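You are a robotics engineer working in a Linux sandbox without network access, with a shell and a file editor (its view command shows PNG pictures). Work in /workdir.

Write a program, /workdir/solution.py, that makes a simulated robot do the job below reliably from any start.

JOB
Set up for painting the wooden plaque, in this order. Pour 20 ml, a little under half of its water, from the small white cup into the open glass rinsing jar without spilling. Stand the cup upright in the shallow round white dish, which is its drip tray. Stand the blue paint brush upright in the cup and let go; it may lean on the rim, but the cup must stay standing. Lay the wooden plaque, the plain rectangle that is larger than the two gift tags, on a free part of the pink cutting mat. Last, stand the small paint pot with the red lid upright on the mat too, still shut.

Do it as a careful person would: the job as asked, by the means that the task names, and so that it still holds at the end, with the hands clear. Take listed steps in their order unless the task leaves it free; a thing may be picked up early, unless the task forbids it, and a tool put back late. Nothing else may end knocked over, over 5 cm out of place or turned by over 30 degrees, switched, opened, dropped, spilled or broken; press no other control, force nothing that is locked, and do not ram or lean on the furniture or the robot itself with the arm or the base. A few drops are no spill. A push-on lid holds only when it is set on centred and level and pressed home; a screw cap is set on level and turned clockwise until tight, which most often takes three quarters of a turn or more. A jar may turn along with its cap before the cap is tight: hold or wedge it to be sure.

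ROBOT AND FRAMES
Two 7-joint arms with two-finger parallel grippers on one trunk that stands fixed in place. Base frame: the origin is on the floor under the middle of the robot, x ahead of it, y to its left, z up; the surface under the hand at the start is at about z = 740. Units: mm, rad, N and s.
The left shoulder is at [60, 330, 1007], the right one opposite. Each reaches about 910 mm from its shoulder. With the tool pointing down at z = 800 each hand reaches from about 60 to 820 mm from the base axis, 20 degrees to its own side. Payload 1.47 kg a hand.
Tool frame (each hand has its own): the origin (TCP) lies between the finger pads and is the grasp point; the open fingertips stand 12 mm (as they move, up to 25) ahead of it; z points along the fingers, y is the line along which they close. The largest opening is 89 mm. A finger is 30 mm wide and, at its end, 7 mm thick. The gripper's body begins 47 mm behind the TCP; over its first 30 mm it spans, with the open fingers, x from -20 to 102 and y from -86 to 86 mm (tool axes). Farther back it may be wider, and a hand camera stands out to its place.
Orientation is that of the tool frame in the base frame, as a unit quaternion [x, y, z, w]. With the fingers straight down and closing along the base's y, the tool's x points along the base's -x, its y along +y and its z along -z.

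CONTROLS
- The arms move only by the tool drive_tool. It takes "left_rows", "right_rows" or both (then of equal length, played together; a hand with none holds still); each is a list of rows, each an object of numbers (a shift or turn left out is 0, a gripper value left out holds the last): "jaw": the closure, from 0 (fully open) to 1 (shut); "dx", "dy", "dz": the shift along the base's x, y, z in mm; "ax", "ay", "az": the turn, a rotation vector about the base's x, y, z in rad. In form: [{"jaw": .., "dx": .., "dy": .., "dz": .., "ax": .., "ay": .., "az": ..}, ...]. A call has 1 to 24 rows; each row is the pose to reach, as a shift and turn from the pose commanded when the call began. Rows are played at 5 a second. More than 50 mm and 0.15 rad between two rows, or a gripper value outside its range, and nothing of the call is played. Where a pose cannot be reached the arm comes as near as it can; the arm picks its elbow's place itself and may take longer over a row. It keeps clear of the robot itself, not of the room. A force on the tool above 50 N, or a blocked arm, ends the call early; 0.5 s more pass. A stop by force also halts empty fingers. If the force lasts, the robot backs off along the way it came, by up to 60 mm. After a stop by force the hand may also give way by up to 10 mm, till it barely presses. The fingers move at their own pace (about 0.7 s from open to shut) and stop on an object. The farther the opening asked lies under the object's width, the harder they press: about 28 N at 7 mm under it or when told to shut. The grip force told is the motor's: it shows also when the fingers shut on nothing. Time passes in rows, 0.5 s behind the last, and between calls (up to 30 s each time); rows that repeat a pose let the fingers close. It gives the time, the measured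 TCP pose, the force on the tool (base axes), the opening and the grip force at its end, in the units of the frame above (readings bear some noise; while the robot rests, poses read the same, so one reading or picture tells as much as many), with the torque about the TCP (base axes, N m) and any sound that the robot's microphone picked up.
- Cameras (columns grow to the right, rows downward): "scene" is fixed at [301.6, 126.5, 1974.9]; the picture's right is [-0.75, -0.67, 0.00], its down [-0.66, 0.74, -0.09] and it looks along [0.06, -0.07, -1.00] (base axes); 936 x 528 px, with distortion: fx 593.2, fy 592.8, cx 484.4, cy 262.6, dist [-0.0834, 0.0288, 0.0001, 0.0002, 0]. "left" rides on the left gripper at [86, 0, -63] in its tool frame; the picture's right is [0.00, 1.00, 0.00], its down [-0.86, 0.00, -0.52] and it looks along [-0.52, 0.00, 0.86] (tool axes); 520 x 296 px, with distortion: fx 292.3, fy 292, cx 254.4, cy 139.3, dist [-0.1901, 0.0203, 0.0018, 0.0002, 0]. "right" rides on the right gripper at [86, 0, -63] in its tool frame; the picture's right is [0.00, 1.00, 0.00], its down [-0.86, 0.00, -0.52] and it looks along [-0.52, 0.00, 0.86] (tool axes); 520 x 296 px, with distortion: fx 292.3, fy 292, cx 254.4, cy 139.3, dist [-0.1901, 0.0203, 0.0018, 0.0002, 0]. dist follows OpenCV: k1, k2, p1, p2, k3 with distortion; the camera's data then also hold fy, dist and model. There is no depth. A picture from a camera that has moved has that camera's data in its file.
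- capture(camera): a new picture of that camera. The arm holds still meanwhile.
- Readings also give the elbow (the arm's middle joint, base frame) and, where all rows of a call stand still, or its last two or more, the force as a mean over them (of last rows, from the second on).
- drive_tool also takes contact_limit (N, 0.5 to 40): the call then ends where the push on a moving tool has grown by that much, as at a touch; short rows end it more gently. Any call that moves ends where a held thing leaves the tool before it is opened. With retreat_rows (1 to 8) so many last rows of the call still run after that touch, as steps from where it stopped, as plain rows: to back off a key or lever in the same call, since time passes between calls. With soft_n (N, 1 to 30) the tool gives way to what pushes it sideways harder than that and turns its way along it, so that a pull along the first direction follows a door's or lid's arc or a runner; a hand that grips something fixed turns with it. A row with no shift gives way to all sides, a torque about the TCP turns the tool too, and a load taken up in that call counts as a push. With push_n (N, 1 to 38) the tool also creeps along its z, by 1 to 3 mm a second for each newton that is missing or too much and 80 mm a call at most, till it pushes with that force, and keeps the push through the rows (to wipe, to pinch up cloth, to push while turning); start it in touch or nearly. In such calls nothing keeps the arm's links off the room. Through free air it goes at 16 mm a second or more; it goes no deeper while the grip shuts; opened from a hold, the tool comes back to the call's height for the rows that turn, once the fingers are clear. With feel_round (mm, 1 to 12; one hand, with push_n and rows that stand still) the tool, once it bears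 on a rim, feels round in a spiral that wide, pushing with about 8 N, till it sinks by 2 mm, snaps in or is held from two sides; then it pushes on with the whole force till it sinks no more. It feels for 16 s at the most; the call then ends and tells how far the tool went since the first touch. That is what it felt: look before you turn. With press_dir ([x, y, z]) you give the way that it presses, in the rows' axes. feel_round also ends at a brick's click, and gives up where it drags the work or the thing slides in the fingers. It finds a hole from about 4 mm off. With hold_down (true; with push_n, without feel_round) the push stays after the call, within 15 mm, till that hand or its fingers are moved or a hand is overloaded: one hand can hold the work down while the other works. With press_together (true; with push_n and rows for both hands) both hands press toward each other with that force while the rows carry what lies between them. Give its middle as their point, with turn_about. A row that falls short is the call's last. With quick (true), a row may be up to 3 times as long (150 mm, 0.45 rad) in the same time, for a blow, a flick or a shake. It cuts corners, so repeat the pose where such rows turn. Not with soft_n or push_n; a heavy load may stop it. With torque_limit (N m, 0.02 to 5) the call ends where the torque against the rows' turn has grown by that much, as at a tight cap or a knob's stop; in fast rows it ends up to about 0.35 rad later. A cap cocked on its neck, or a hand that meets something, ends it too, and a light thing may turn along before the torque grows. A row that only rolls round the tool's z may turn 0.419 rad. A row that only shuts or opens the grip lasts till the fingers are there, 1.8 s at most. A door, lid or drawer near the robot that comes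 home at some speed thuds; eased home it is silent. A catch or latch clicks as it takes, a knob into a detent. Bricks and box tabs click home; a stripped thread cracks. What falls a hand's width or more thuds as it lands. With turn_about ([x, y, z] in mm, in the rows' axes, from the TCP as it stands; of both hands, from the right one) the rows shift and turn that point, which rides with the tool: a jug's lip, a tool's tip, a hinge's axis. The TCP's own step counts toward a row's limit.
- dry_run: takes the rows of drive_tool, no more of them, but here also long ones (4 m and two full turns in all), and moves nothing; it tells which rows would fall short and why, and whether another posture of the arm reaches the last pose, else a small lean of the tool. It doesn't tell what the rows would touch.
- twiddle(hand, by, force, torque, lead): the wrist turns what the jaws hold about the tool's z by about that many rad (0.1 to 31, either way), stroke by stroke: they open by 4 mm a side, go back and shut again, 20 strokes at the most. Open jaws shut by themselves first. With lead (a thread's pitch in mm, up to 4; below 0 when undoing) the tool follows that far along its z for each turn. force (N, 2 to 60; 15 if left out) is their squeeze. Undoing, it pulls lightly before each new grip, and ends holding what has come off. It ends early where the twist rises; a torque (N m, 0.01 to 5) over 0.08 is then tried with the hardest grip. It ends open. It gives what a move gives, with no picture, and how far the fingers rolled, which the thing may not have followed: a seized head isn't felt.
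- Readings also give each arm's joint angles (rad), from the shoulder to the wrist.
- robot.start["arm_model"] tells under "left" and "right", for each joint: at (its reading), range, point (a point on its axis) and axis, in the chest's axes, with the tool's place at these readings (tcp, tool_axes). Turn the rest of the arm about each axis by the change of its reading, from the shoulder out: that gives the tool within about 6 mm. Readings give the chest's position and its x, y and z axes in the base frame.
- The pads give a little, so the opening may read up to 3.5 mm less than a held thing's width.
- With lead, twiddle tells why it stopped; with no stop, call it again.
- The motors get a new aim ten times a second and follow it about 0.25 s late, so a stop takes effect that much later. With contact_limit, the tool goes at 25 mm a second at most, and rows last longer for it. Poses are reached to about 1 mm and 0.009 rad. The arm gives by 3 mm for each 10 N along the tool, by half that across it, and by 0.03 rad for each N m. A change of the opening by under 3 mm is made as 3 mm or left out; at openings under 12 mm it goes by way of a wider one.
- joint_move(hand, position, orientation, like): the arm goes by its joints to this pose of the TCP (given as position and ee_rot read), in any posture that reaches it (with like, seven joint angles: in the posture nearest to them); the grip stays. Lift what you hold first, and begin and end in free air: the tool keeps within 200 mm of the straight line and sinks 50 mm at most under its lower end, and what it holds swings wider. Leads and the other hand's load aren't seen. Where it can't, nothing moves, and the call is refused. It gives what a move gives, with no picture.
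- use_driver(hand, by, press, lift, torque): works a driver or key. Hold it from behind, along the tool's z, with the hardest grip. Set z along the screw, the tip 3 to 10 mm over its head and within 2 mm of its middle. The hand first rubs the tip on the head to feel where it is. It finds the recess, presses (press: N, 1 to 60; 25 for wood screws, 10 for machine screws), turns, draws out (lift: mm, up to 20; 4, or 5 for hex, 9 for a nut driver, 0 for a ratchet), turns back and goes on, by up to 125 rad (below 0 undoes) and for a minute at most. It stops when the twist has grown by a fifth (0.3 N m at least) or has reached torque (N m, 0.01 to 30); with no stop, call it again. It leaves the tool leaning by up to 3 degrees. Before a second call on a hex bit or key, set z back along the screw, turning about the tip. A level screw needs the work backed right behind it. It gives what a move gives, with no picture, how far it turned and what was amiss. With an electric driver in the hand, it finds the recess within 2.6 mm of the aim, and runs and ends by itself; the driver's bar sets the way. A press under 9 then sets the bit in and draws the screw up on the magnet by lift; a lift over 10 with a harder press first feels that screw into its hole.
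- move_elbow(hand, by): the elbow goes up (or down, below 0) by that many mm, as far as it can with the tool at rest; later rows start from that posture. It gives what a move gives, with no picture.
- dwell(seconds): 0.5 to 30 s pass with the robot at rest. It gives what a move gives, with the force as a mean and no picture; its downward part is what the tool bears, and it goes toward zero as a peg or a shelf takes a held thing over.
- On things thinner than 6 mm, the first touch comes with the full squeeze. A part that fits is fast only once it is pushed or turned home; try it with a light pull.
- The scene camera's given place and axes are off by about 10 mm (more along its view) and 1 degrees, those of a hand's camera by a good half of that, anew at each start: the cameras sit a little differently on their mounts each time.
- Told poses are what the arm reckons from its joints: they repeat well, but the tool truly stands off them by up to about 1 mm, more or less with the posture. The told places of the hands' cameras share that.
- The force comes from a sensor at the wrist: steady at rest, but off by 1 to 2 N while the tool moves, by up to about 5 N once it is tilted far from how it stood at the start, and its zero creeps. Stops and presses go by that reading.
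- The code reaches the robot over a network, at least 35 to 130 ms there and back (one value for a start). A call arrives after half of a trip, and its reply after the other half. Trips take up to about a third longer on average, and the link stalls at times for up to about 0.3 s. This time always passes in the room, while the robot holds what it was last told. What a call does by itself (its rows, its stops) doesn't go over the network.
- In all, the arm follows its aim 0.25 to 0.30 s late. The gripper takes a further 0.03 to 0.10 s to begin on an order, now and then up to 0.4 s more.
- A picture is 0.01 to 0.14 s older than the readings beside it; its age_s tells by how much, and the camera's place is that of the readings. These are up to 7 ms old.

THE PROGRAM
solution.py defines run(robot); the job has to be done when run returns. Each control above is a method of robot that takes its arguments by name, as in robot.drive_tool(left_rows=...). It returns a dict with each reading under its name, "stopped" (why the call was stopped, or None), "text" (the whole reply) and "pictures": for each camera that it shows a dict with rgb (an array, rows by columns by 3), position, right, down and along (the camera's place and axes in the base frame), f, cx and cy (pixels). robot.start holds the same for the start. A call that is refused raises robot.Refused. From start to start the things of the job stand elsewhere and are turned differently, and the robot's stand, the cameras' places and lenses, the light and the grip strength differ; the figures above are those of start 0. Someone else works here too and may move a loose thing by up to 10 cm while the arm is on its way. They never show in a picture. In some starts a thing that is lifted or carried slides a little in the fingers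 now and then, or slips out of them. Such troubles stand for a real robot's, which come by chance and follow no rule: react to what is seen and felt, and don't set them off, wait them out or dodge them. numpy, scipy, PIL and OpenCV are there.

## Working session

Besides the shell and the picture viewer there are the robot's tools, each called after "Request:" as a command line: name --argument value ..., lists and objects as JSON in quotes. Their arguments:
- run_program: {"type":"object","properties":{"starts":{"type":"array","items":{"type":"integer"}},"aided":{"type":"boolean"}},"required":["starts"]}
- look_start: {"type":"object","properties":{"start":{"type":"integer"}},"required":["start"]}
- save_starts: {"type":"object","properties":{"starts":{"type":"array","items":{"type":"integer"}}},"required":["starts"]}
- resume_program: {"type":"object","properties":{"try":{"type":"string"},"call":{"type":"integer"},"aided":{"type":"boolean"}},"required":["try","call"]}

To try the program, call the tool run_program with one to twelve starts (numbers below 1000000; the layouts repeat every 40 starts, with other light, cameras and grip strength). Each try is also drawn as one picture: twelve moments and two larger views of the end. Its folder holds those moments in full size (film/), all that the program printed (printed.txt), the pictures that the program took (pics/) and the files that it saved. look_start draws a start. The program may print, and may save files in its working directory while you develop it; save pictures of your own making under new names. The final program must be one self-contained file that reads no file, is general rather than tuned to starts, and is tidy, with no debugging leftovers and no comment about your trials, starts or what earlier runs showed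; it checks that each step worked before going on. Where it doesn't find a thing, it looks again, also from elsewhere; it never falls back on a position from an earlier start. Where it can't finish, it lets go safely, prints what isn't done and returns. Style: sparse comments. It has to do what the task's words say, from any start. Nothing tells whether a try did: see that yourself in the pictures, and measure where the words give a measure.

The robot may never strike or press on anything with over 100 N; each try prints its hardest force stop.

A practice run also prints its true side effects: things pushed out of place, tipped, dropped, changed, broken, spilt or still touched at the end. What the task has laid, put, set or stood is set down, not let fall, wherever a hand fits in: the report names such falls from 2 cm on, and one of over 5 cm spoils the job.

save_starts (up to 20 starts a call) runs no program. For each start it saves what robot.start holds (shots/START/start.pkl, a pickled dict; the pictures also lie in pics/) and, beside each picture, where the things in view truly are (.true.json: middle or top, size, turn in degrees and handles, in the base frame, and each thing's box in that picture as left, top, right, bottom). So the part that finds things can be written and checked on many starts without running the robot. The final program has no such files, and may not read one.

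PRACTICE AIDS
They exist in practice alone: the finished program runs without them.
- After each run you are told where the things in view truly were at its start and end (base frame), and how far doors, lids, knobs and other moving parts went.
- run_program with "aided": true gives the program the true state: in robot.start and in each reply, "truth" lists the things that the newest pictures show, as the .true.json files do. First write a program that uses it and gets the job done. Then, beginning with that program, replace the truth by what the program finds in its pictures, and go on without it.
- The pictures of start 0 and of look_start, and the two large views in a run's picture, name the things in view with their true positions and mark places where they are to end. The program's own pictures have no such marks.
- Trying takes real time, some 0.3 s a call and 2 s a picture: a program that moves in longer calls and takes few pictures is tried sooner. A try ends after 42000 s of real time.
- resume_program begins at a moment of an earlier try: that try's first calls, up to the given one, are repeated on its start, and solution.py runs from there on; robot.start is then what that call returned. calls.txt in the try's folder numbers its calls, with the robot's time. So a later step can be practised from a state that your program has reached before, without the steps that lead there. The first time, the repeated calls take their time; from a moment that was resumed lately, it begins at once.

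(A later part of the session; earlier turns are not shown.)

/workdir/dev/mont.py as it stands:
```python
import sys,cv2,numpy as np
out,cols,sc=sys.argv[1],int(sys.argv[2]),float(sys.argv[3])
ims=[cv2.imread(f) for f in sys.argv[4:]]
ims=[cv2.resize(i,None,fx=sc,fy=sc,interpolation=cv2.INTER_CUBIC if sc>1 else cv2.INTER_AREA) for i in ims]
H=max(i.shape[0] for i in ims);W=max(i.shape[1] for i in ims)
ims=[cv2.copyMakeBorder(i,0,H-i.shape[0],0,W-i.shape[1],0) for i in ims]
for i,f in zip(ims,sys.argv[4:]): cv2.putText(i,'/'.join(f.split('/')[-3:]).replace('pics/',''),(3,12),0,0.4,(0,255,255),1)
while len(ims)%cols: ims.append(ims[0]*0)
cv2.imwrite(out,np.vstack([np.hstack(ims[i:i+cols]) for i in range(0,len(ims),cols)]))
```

```bash
cd /workdir; grep -E "rel|^[0-9]" runs/007_start0/printed.txt | cut -c1-100; python3 dev/mont.py /tmp/a.png 4 0.9 $(ls runs/007_start0/pics/*.png | grep -v 000_ | head -20)
```

```text
   rel [-2.16  0.12  9.16] 0 141.0 39.6 28.1 12.8
   rel [-3.29  0.34  9.24] 0 142.0 39.6 28.1 15.2
   rel [-2.11 -0.    9.49] 1 140.0 39.2 27.5 19.3
   rel [-1.98  0.19  8.64] 20 141.0 39.2 26.7 22.3
   rel [-1.98  0.08  9.3 ] 29 143.0 39.2 27.3 24.1
   rel [-2.6  -0.54  8.53] 38 146.0 39.2 27.2 26.0
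   rel [-2.44 -0.53  8.88] 44 148.0 39.2 27.2 27.4
44 [0.08, 0.05, -0.63] [0.565, 0.825, -0.018, 0.027] []
   rel [-2.54 -0.57  8.88] 43 148.0 39.2 27.4 32.0
44 [0.12, 0.07, -0.61] [0.565, 0.825, -0.018, 0.027] []
   rel [-2.38 -0.44  8.42] 30 144.0 39.2 27.0 38.1
   rel [-2.22  0.02  8.83] 0 140.0 39.2 27.1 42.3
   rel [-2.09  0.26  9.21] 0 140.0 39.2 27.0 50.4
   rel [-2.57  0.35  9.34] 0 140.0 39.2 28.1 61.4
   rel [-3.09 -0.33  9.31] 0 140.0 39.2 27.9 63.7
   rel [-2.98  0.19  9.4 ] 0 140.0 39.2 27.5 67.7
   rel [-2.15  0.04 10.07] 20 142.0 39.2 27.6 70.7
   rel [-2.32  0.49  9.34] 30 144.0 39.2 27.9 72.6
   rel [-2.51  0.54  8.9 ] 46 149.0 39.2 28.1 75.3
   rel [-2.2   0.13  9.24] 52 152.0 39.2 27.7 76.7
52 [0.14, -0.3, -0.55] [0.563, 0.82, -0.056, 0.085] []
   rel [-2.42  0.41  9.09] 52 153.0 39.2 27.9 81.1
52 [0.22, -0.22, -0.47] [0.559, 0.822, -0.06, 0.085] []
   rel [-2.63  0.04  8.97] 30 143.0 39.2 27.6 88.0
   rel [-2.77  0.17  8.75] 0 140.0 39.2 27.2 92.3
   rel [-2.58 -0.26  9.44] 0 140.0 39.2 27.6 100.3
   rel [-2.91 -0.34  7.49] 0 140.0 39.2 27.5 111.4
   rel [-2.6  -0.36  8.  ] 0 140.0 39.2 27.4 113.8
   rel [-2.37  0.01  8.6 ] 0 140.0 39.2 27.9 117.9
   rel [-2.74 -0.08  7.83] 20 141.0 39.2 27.7 120.9
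   rel [-2.67  0.56  7.55] 30 143.0 39.2 27.9 122.8
   rel [-2.84  0.26 10.13] 54 152.0 39.2 28.0 126.0
   rel [-2.4  -0.28  9.89] 60 156.0 39.2 27.3 127.7
58 [0.01, -0.2, -0.49] [0.559, 0.815, -0.084, 0.128] []
   rel [-2.47  0.22  8.76] 60 157.0 39.2 27.5 132.1
58 [0.09, -0.13, -0.42] [0.558, 0.816, -0.088, 0.126] []
   rel [-2.62 -0.42  8.79] 32 143.0 39.2 27.3 139.7
   rel [-5.7   0.24 11.55] 1 137.0 38.8 27.1 143.9
   rel [-5.83 -0.52 11.16] 0 138.0 38.8 27.1 151.9
   rel [-2.42 -0.21  8.31] 0 138.0 38.8 27.8 163.1
   rel [-1.76 -0.13  8.84] 0 137.0 38.8 27.9 165.5
   rel [-5.12  0.28  9.8 ] 3 137.0 38.8 27.8 169.6
   rel [-5.35  0.13  9.64] 17 138.0 38.8 27.7 172.6
   rel [-5.26  0.35  9.71] 27 140.0 38.8 28.0 174.4
   rel [-5.43 -0.6   9.25] 56 152.0 38.8 28.0 178.5
   rel [-5.5   0.04  9.87] 61 156.0 38.8 27.6 180.0
64 [0.23, -0.14, -0.62] [0.555, 0.806, -0.115, 0.172] []
   rel [-4.96  0.06  9.46] 61 157.0 38.8 27.3 184.4
64 [0.14, -0.17, -0.62] [0.551, 0.808, -0.119, 0.172] []
   rel [-5.06  0.07  9.04] 27 140.0 38.8 27.9 192.6
   rel [-5.69 -0.14  9.19] 3 137.0 38.8 27.6 196.8
   rel [-4.63  0.15  9.05] 0 137.0 38.8 28.5 204.8
```

View /tmp/a.png

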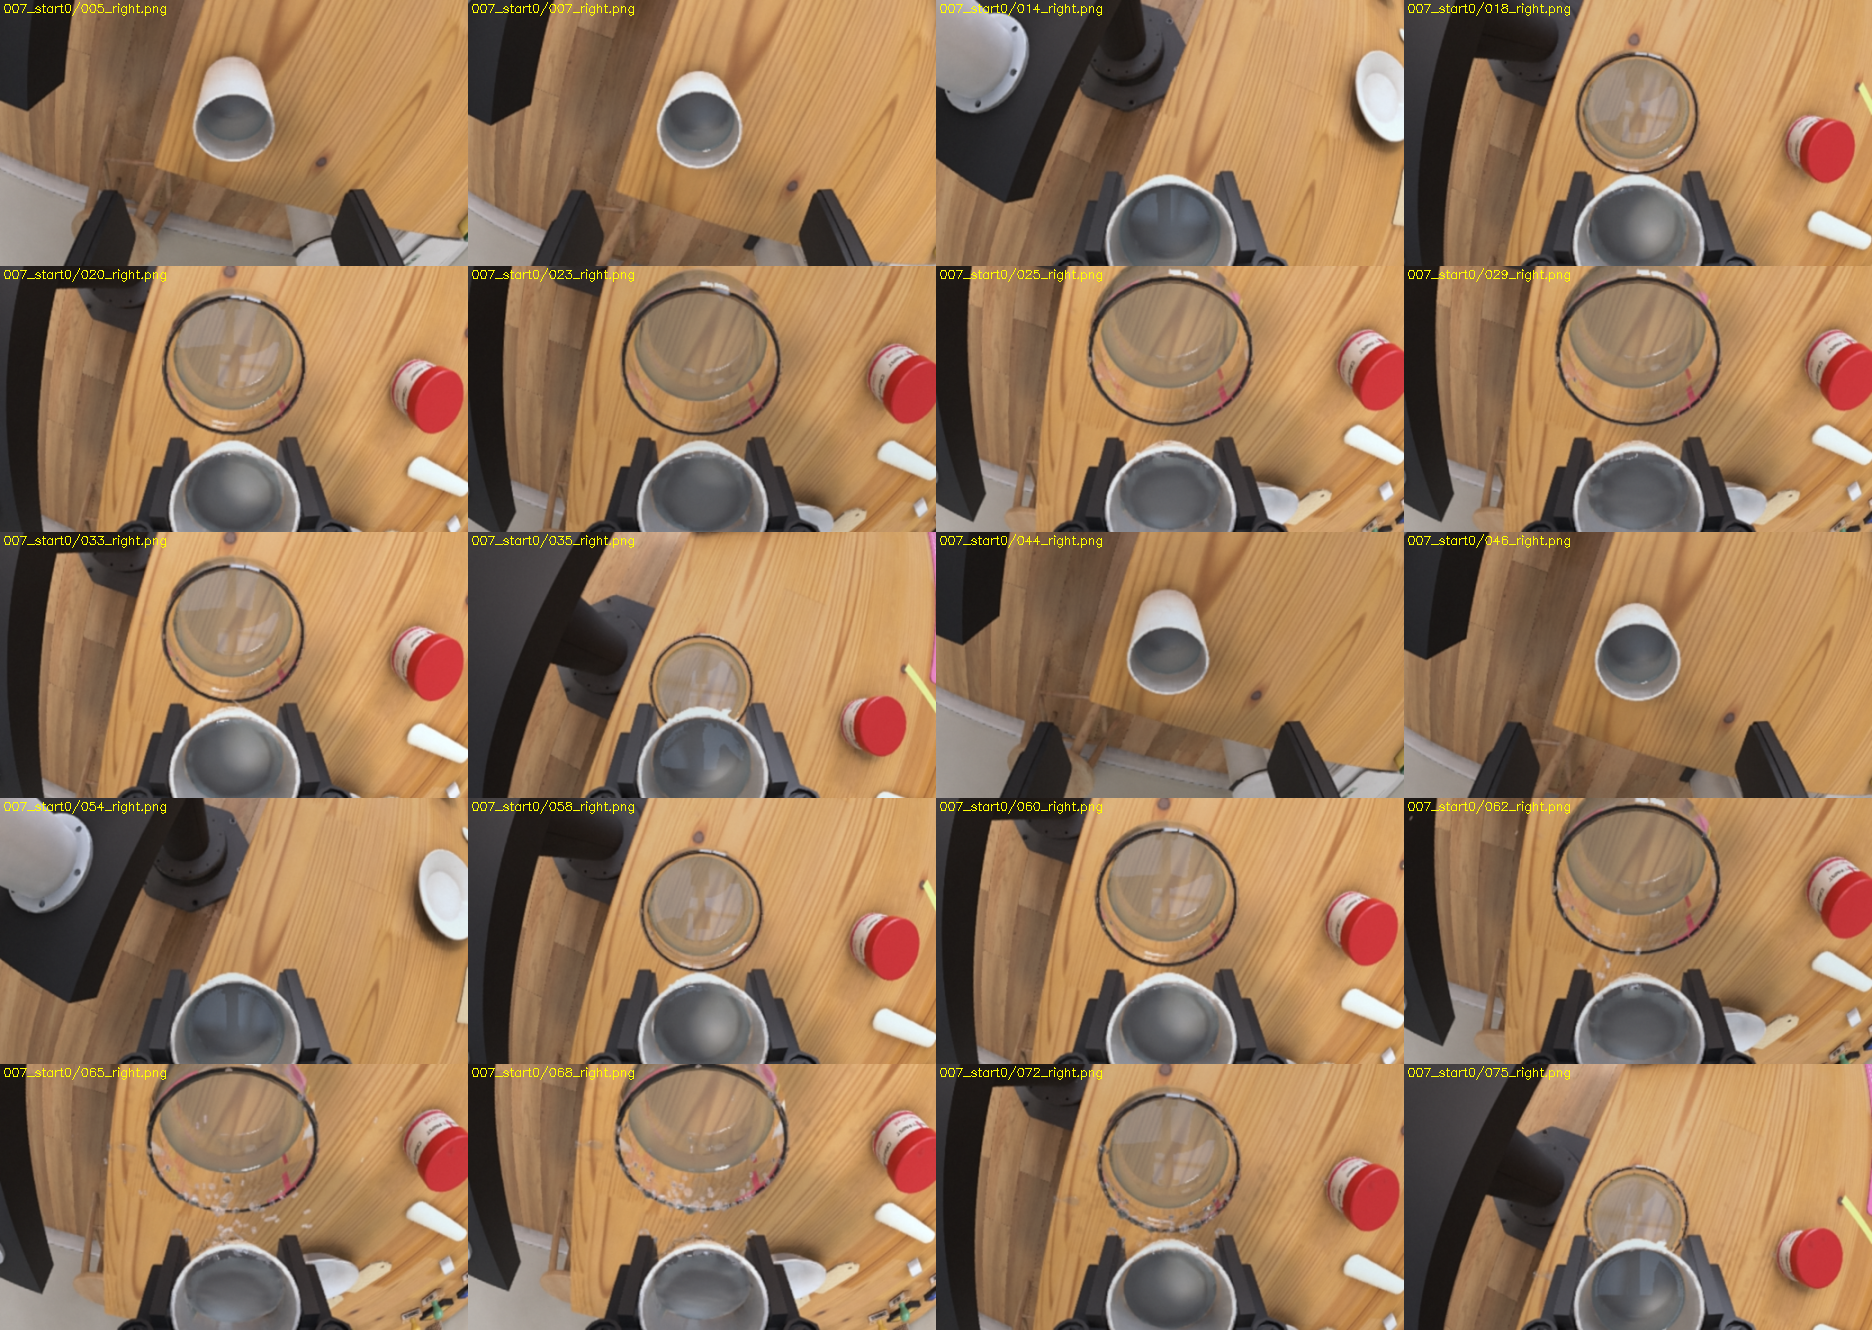

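```bash
cd /workdir; ls -la --time-style=full-iso runs/007_start0/ | cut -c30-; ls runs/007_start0/pics/*.png | xargs -n1 basename | tr '\n' ' '; python3 -c "
import cv2,numpy as np,glob
fs=sorted(glob.glob('runs/007_start0/pics/*_right.png'))[1:]
sel=[fs[i] for i in (6,15,16,17,25,26,27,35,36)]
ims=[]
for f in sel:
    i=cv2.imread(f)[76:296,135:385]
    i=cv2.resize(i,None,fx=2.5,fy=2.5,interpolation=cv2.INTER_CUBIC); cv2.putText(i,f[-13:],(3,14),0,0.5,(0,255,255),1); ims.append(i)
cv2.imwrite('/tmp/a.png',np.vstack([np.hstack(ims[k:k+3]) for k in (0,3,6)]))
"
```

```text
 4096 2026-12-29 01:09:04.022072544 +0000 .
 4096 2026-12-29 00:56:12.378044341 +0000 ..
 2717 1970-01-01 00:00:00.000000000 +0000 calls.txt
 4096 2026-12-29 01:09:04.006072543 +0000 film
36577 1970-01-01 00:00:00.000000000 +0000 film.png
 4096 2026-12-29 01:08:44.220831242 +0000 pics
13098 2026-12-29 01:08:44.238071820 +0000 printed.txt
50117 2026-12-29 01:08:44.238071820 +0000 shots.pkl
 4238 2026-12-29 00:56:12.383507845 +0000 solution.py
000_left.png 000_right.png 000_scene.png 005_right.png 007_right.png 014_right.png 018_right.png 020_right.png 023_right.png 025_right.png 029_right.png 033_right.png 035_right.png 044_right.png 046_right.png 054_right.png 058_right.png 060_right.png 062_right.png 065_right.png 068_right.png 072_right.png 075_right.png 084_right.png 086_right.png 093_right.png 097_right.png 099_right.png 102_right.png 104_right.png 107_right.png 111_right.png 114_right.png 122_right.png 124_right.png 131_right.png 135_right.png 137_right.png 139_right.png 141_right.png 145_right.png 148_right.png 151_right.png 159_right.png 161_right.png 
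```

View /tmp/a.png

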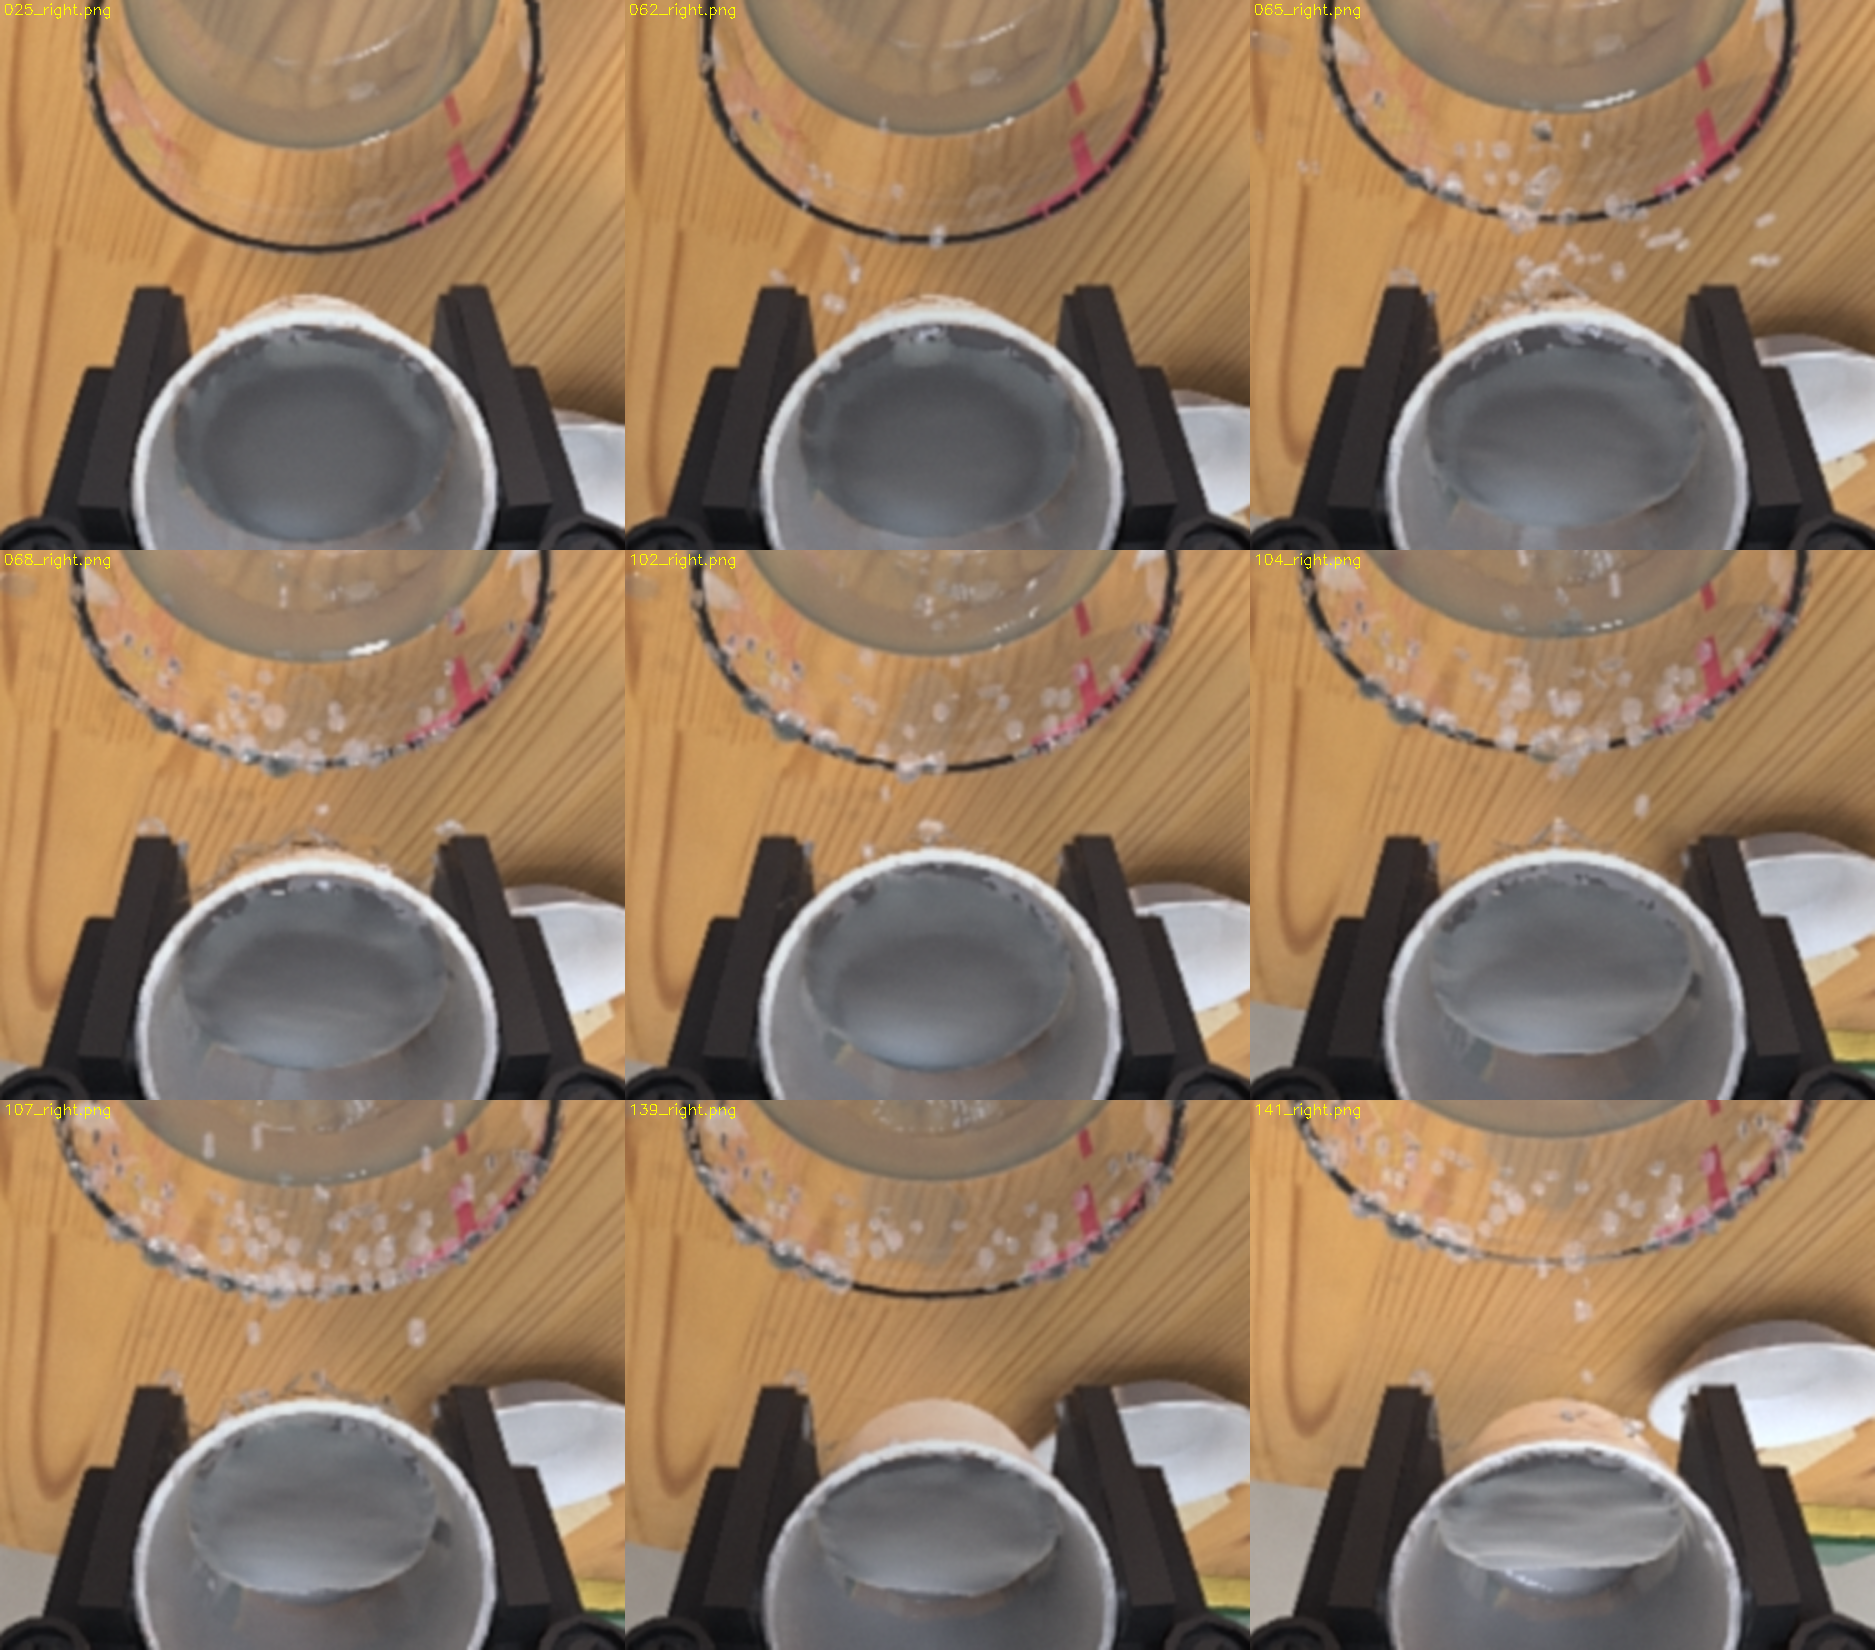

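```bash
cd /workdir/dev; cat > lv.py <<'E'
import pickle,sys,numpy as np,cv2
from scipy.optimize import least_squares
from scipy.ndimage import map_coordinates, gaussian_filter1d
np.set_printoptions(precision=2, suppress=True, linewidth=200)
class V:
    def __init__(s,p):
        s.img=p['rgb'].astype(np.float32); s.p=np.array(p['position']); s.R=np.array([p['right'],p['down'],p['along']]).T
        s.f=np.array([p['f'],p['fy']]); s.c=np.array([p['cx'],p['cy']]); s.k=p['dist']
    def proj(s,P):
        q=(P-s.p)@s.R; x=q[...,0]/q[...,2]; y=q[...,1]/q[...,2]; r=x*x+y*y; k=s.k
        g=1+k[0]*r+k[1]*r*r
        return np.stack([x*g+2*k[2]*x*y+k[3]*(r+2*x*x), y*g+k[2]*(r+2*y*y)+2*k[3]*x*y],-1)*s.f+s.c
    def samp(s,P):
        u=s.proj(P)
        return np.stack([map_coordinates(s.img[...,c],[u[...,1],u[...,0]],order=1,mode='nearest') for c in range(3)],-1)
def rimfit(v,c,r=18.4):
    a=np.linspace(0,2*np.pi,90,endpoint=False); e=np.stack([np.cos(a),np.sin(a),0*a],-1)
    c=np.array(c,float)
    best=None
    for dx in np.arange(-12,12.1,1):
        for dy in np.arange(-12,12.1,1):
            cc=c+[dx,dy,0]; sc=(v.samp(cc+e*(r+.9))[:,2]-v.samp(cc+e*(r-1.5))[:,2]).mean()
            if best is None or sc>best[0]: best=(sc,cc)
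    c=best[1]
    for w in (3,2,1.2):
        t=np.arange(-w,w+.01,.1)
        I=v.samp(c+e[:,None]*(r+t)[None,:,None])[...,2]
        g=gaussian_filter1d(I,2,axis=1,order=1); k=g.argmax(1)
        u=v.proj(c+e*(r+t[k])[:,None])
        def res(cc):
            p=v.proj(cc+e*r); n=v.proj(cc+e*(r+1))-p; tt=v.proj(cc+e*r+np.stack([-e[:,1],e[:,0],0*a],-1))-p
            n=np.stack([tt[:,1],-tt[:,0]],-1); n/=np.linalg.norm(n,axis=1)[:,None]
            return ((u-p)*n).sum(1)
        o=least_squares(res,c,loss='soft_l1',f_scale=.3); c=o.x
    return c,np.median(abs(o.fun))
def wall(v,c,r=18.4):
    d=c-v.p; a0=np.arctan2(d[1],d[0]); a=a0+np.linspace(-1.2,1.2,97); e=np.stack([np.cos(a),np.sin(a),0*a],-1)
    z=np.arange(-3,56,.25)
    return z,v.samp(c+e[None]*r-z[:,None,None]*np.array([0,0,1.]))
if __name__=='__main__':
    S=pickle.load(open(sys.argv[1],'rb')); out=[]
    for tag,cam,p,rep in S:
        if tag: continue
        v=V(p); t=[t for t in rep['truth'] if t['name']=='cup of clean water'][0]
        c0=np.array(t['centre'])+[0,0,30]
        c,e=rimfit(v,c0); z,W=wall(v,c)
        m=W[:,24:73].mean(1); L=m.sum(1); ch=(m[:,0]-m[:,2])/L
        gl=gaussian_filter1d(np.log(m[:,0]),2,order=1); gc=gaussian_filter1d(ch,2,order=1); ok=z>5
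        print(c-c0,round(e,2),z[ok][gl[ok].argmin()],z[ok][gc[ok].argmin()])
        out.append(cv2.resize(np.clip(W[...,::-1]*1.6,0,255).astype(np.uint8),None,fx=1.9,fy=2.5))
    cv2.imwrite('/tmp/a.png',np.hstack(out))
E
python3 lv.py ../runs/007_start0/shots.pkl
```

```text
[ 1.33 -0.13  3.85] 0.2 16.75 16.25
[ 1.53 -0.75  3.42] 0.02 17.5 16.25
[1.52 0.42 3.83] 0.18 16.75 16.5
[ 1.8  -0.43  3.48] 0.21 17.75 16.5
[ 1.9  -0.31  3.59] 0.16 22.75 21.75
[ 2.24 -0.84  3.35] 0.2 23.75 21.75
[1.74 0.22 3.57] 0.2 32.0 31.0
[ 2.02 -0.68  3.52] 0.01 33.25 30.75
[1.19 0.11 3.73] 0.21 34.25 33.0
[ 1.67 -0.27  3.59] 0.2 35.0 33.0
```

View /tmp/a.png

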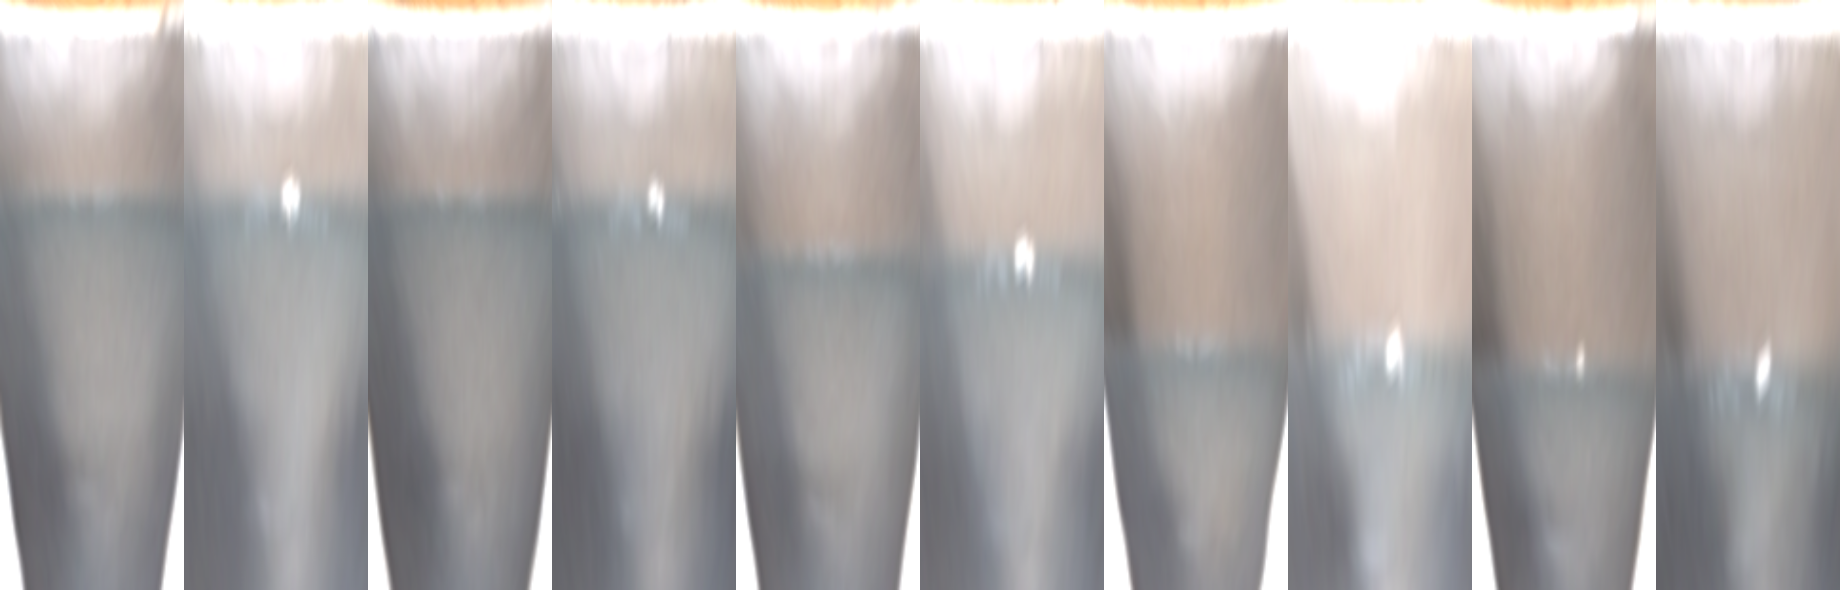

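```bash
cd /workdir/dev; cat > mlib.py <<'E'
import pickle
import numpy as np, cv2
from scipy.spatial.transform import Rotation
np.set_printoptions(precision=2, suppress=True, linewidth=200)
rad=np.radians
UP=np.array([0,0,1.]); CAMERA=np.array([86.,0,-63]); GAZE=np.array([-.5168,0,.8562])
def attitude(yaw, lean):
    return Rotation.from_rotvec([0,0,yaw]).as_matrix() @ np.diag([-1.,1,-1]) @ Rotation.from_rotvec([0,lean,0]).as_matrix()
def front(yaw): return np.array([-np.cos(yaw),-np.sin(yaw),0])
def tip_ahead(w): return -30+np.sqrt(55**2-(w/2-8.9)**2)
SHOTS=[]
class H:
    def __init__(s,robot,side):
        s.robot=robot; s.side=side; s.yaw=0.; s.read(robot.start)
    def read(s,r):
        s.r=r; s.p=np.array(r[s.side+'_position']); s.R=Rotation.from_quat(r[s.side+'_ee_rot']).as_matrix()
        y=np.arctan2(-s.R[0,1],s.R[1,1]); s.yaw+=(y-s.yaw+np.pi)%(2*np.pi)-np.pi
        s.lean=np.arctan2(s.R[2,0],-s.R[2,2]); s.w=r[s.side+'_width']
    def rows(s,poses):
        out=[]; prev=np.zeros(3)
        for p,y,l in poses:
            w=Rotation.from_matrix(attitude(y,l)@s.R.T).as_rotvec(); n=np.linalg.norm(w)
            if n>1e-6: w=min((w*(1+k*2*np.pi/n) for k in (-1,0,1)),key=lambda v:np.linalg.norm(v-prev))
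            prev=w
            out.append(dict(zip(('dx','dy','dz','ax','ay','az'),map(float,np.r_[p-s.p,w]))))
        return out
    def go(s,p,yaw=None,lean=None,speed=44,turn=.135,pivot=np.zeros(3),**kw):
        yaw=s.yaw if yaw is None else yaw; lean=s.lean if lean is None else lean; p=np.array(p,float)
        a=np.r_[s.p+s.R@pivot,s.yaw,s.lean]; b=np.r_[p,yaw,lean]; d=b-a
        ang=np.hypot(d[3],d[4])
        n=max(1,int(np.ceil(max((np.linalg.norm(d[:3])+ang*np.linalg.norm(pivot))/speed,ang/turn))))
        path=[(q[:3]-attitude(*q[3:])@pivot,q[3],q[4]) for q in a+d*np.arange(1,n+1)[:,None]/n]
        ok=True
        for i in range(0,n,22):
            part=path[i:i+22]
            r=s.robot.drive_tool(**{s.side+'_rows':s.rows(part)},**kw); s.yaw=part[-1][1]; s.read(r)
            e=s.p-part[-1][0]; ea=Rotation.from_matrix(s.R@attitude(*part[-1][1:]).T).magnitude()
            if r['stopped'] or np.linalg.norm(e)>4 or ea>.03:
                print('  !!',s.side,p,round(yaw,2),round(lean,2),'err',e,round(ea,3),r['stopped'],r[s.side+'_ft_force'],r[s.side+'_joint angles']); ok=False; break
        return ok
    def dry(s,poses):
        return s.robot.dry_run(**{s.side+'_rows':s.rows(poses)})['text']
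    def jaw(s,w):
        s.read(s.robot.drive_tool(**{s.side+'_rows':[{'jaw':float(np.clip(1-w/89,0,1))}]}))
    def snap(s,tag='',cam=None):
        cam=cam or s.side; r=s.robot.capture(camera=cam); p=r['pictures'][cam]
        SHOTS.append(dict(tag=tag,cam=cam,pic=p,p=s.p,R=s.R,w=s.w,truth=r.get('truth'))); s.seen=r.get('truth')
    def look(s,target,dist,yaw,lean,tag=''):
        R=attitude(yaw,lean); ok=s.go(np.array(target)-R@(GAZE*dist+CAMERA),yaw,lean); s.snap(tag); return ok
T={}
def upd(tr):
    for t in tr or []: T[t['name']]=t
def C(n): return np.array(T[n].get('centre',T[n].get('top')))
def save(): pickle.dump(SHOTS,open('shots.pkl','wb')); print('.\n'*1000,end='')
E
cat > t5.py <<'E'
def run(robot):
    L,R=H(robot,'left'),H(robot,'right'); upd(robot.start['truth'])
    L.go([300,480,1080],0,0)
    R.look([340,-370,740],400,0,rad(31),'survey')
    R.look([340,-60,740],400,0,rad(31),'survey')
    R.look([400,-130,740],340,rad(-90),rad(31),'survey')
    R.look([400,-200,740],330,rad(-165),rad(5),'survey')
    R.look([400,-300,740],330,rad(-50),rad(0),'survey')
    upd(R.r['truth']); upd(R.seen)
    yaw=rad(-80)
    c=C('cup of clean water')+[0,0,30]
    R.look(c,130,yaw,0,'cup_level'); upd(R.seen)
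    R.look(c,125,yaw,rad(10),'cup_level')
    R.go(c+[0,0,50],yaw,rad(40)); R.snap('cup_hover')
    R.go(R.p+[0,0,100])
    R.go(C('rinsing jar')+[0,0,150]-front(yaw)*70,yaw,rad(40)); R.snap('jar')
    R.go(C('bead dish')+[0,0,170]-front(yaw)*70,yaw,rad(40)); R.snap('dish')
    R.look(C('paint brush'),240,yaw,rad(31),'brush')
    R.go([300,-480,1080],0,0)
    R.snap('scene','scene')
    L.look([340,370,740],400,0,rad(31),'survey')
    L.look([340,60,740],400,0,rad(31),'survey')
    L.look([450,150,740],340,rad(90),rad(31),'survey')
    L.look([400,200,740],330,rad(165),rad(5),'survey')
    L.look([640,230,740],380,rad(15),rad(5),'survey')
    upd(L.r['truth'])
    L.look(C('wooden plaque'),220,rad(60),rad(20),'plaque')
    L.go(C('wooden plaque')+[0,0,70],rad((T['wooden plaque']['yaw']+10)%180-10),0); L.snap('plaque_hover')
    L.go(L.p+[0,0,100])
    L.go(C('paint pot')+[0,0,150],rad(60),0)
    L.go(C('paint pot')+[0,0,80],rad(60),0); L.snap('pot_hover')
    L.go(L.p+[0,0,100])
    L.look(C('pink cutting mat')+[-40,-140,0],270,rad(0),rad(5),'mat')
    save()
E
cat mlib.py t5.py > ../solution.py
```

```text
(no output)
```

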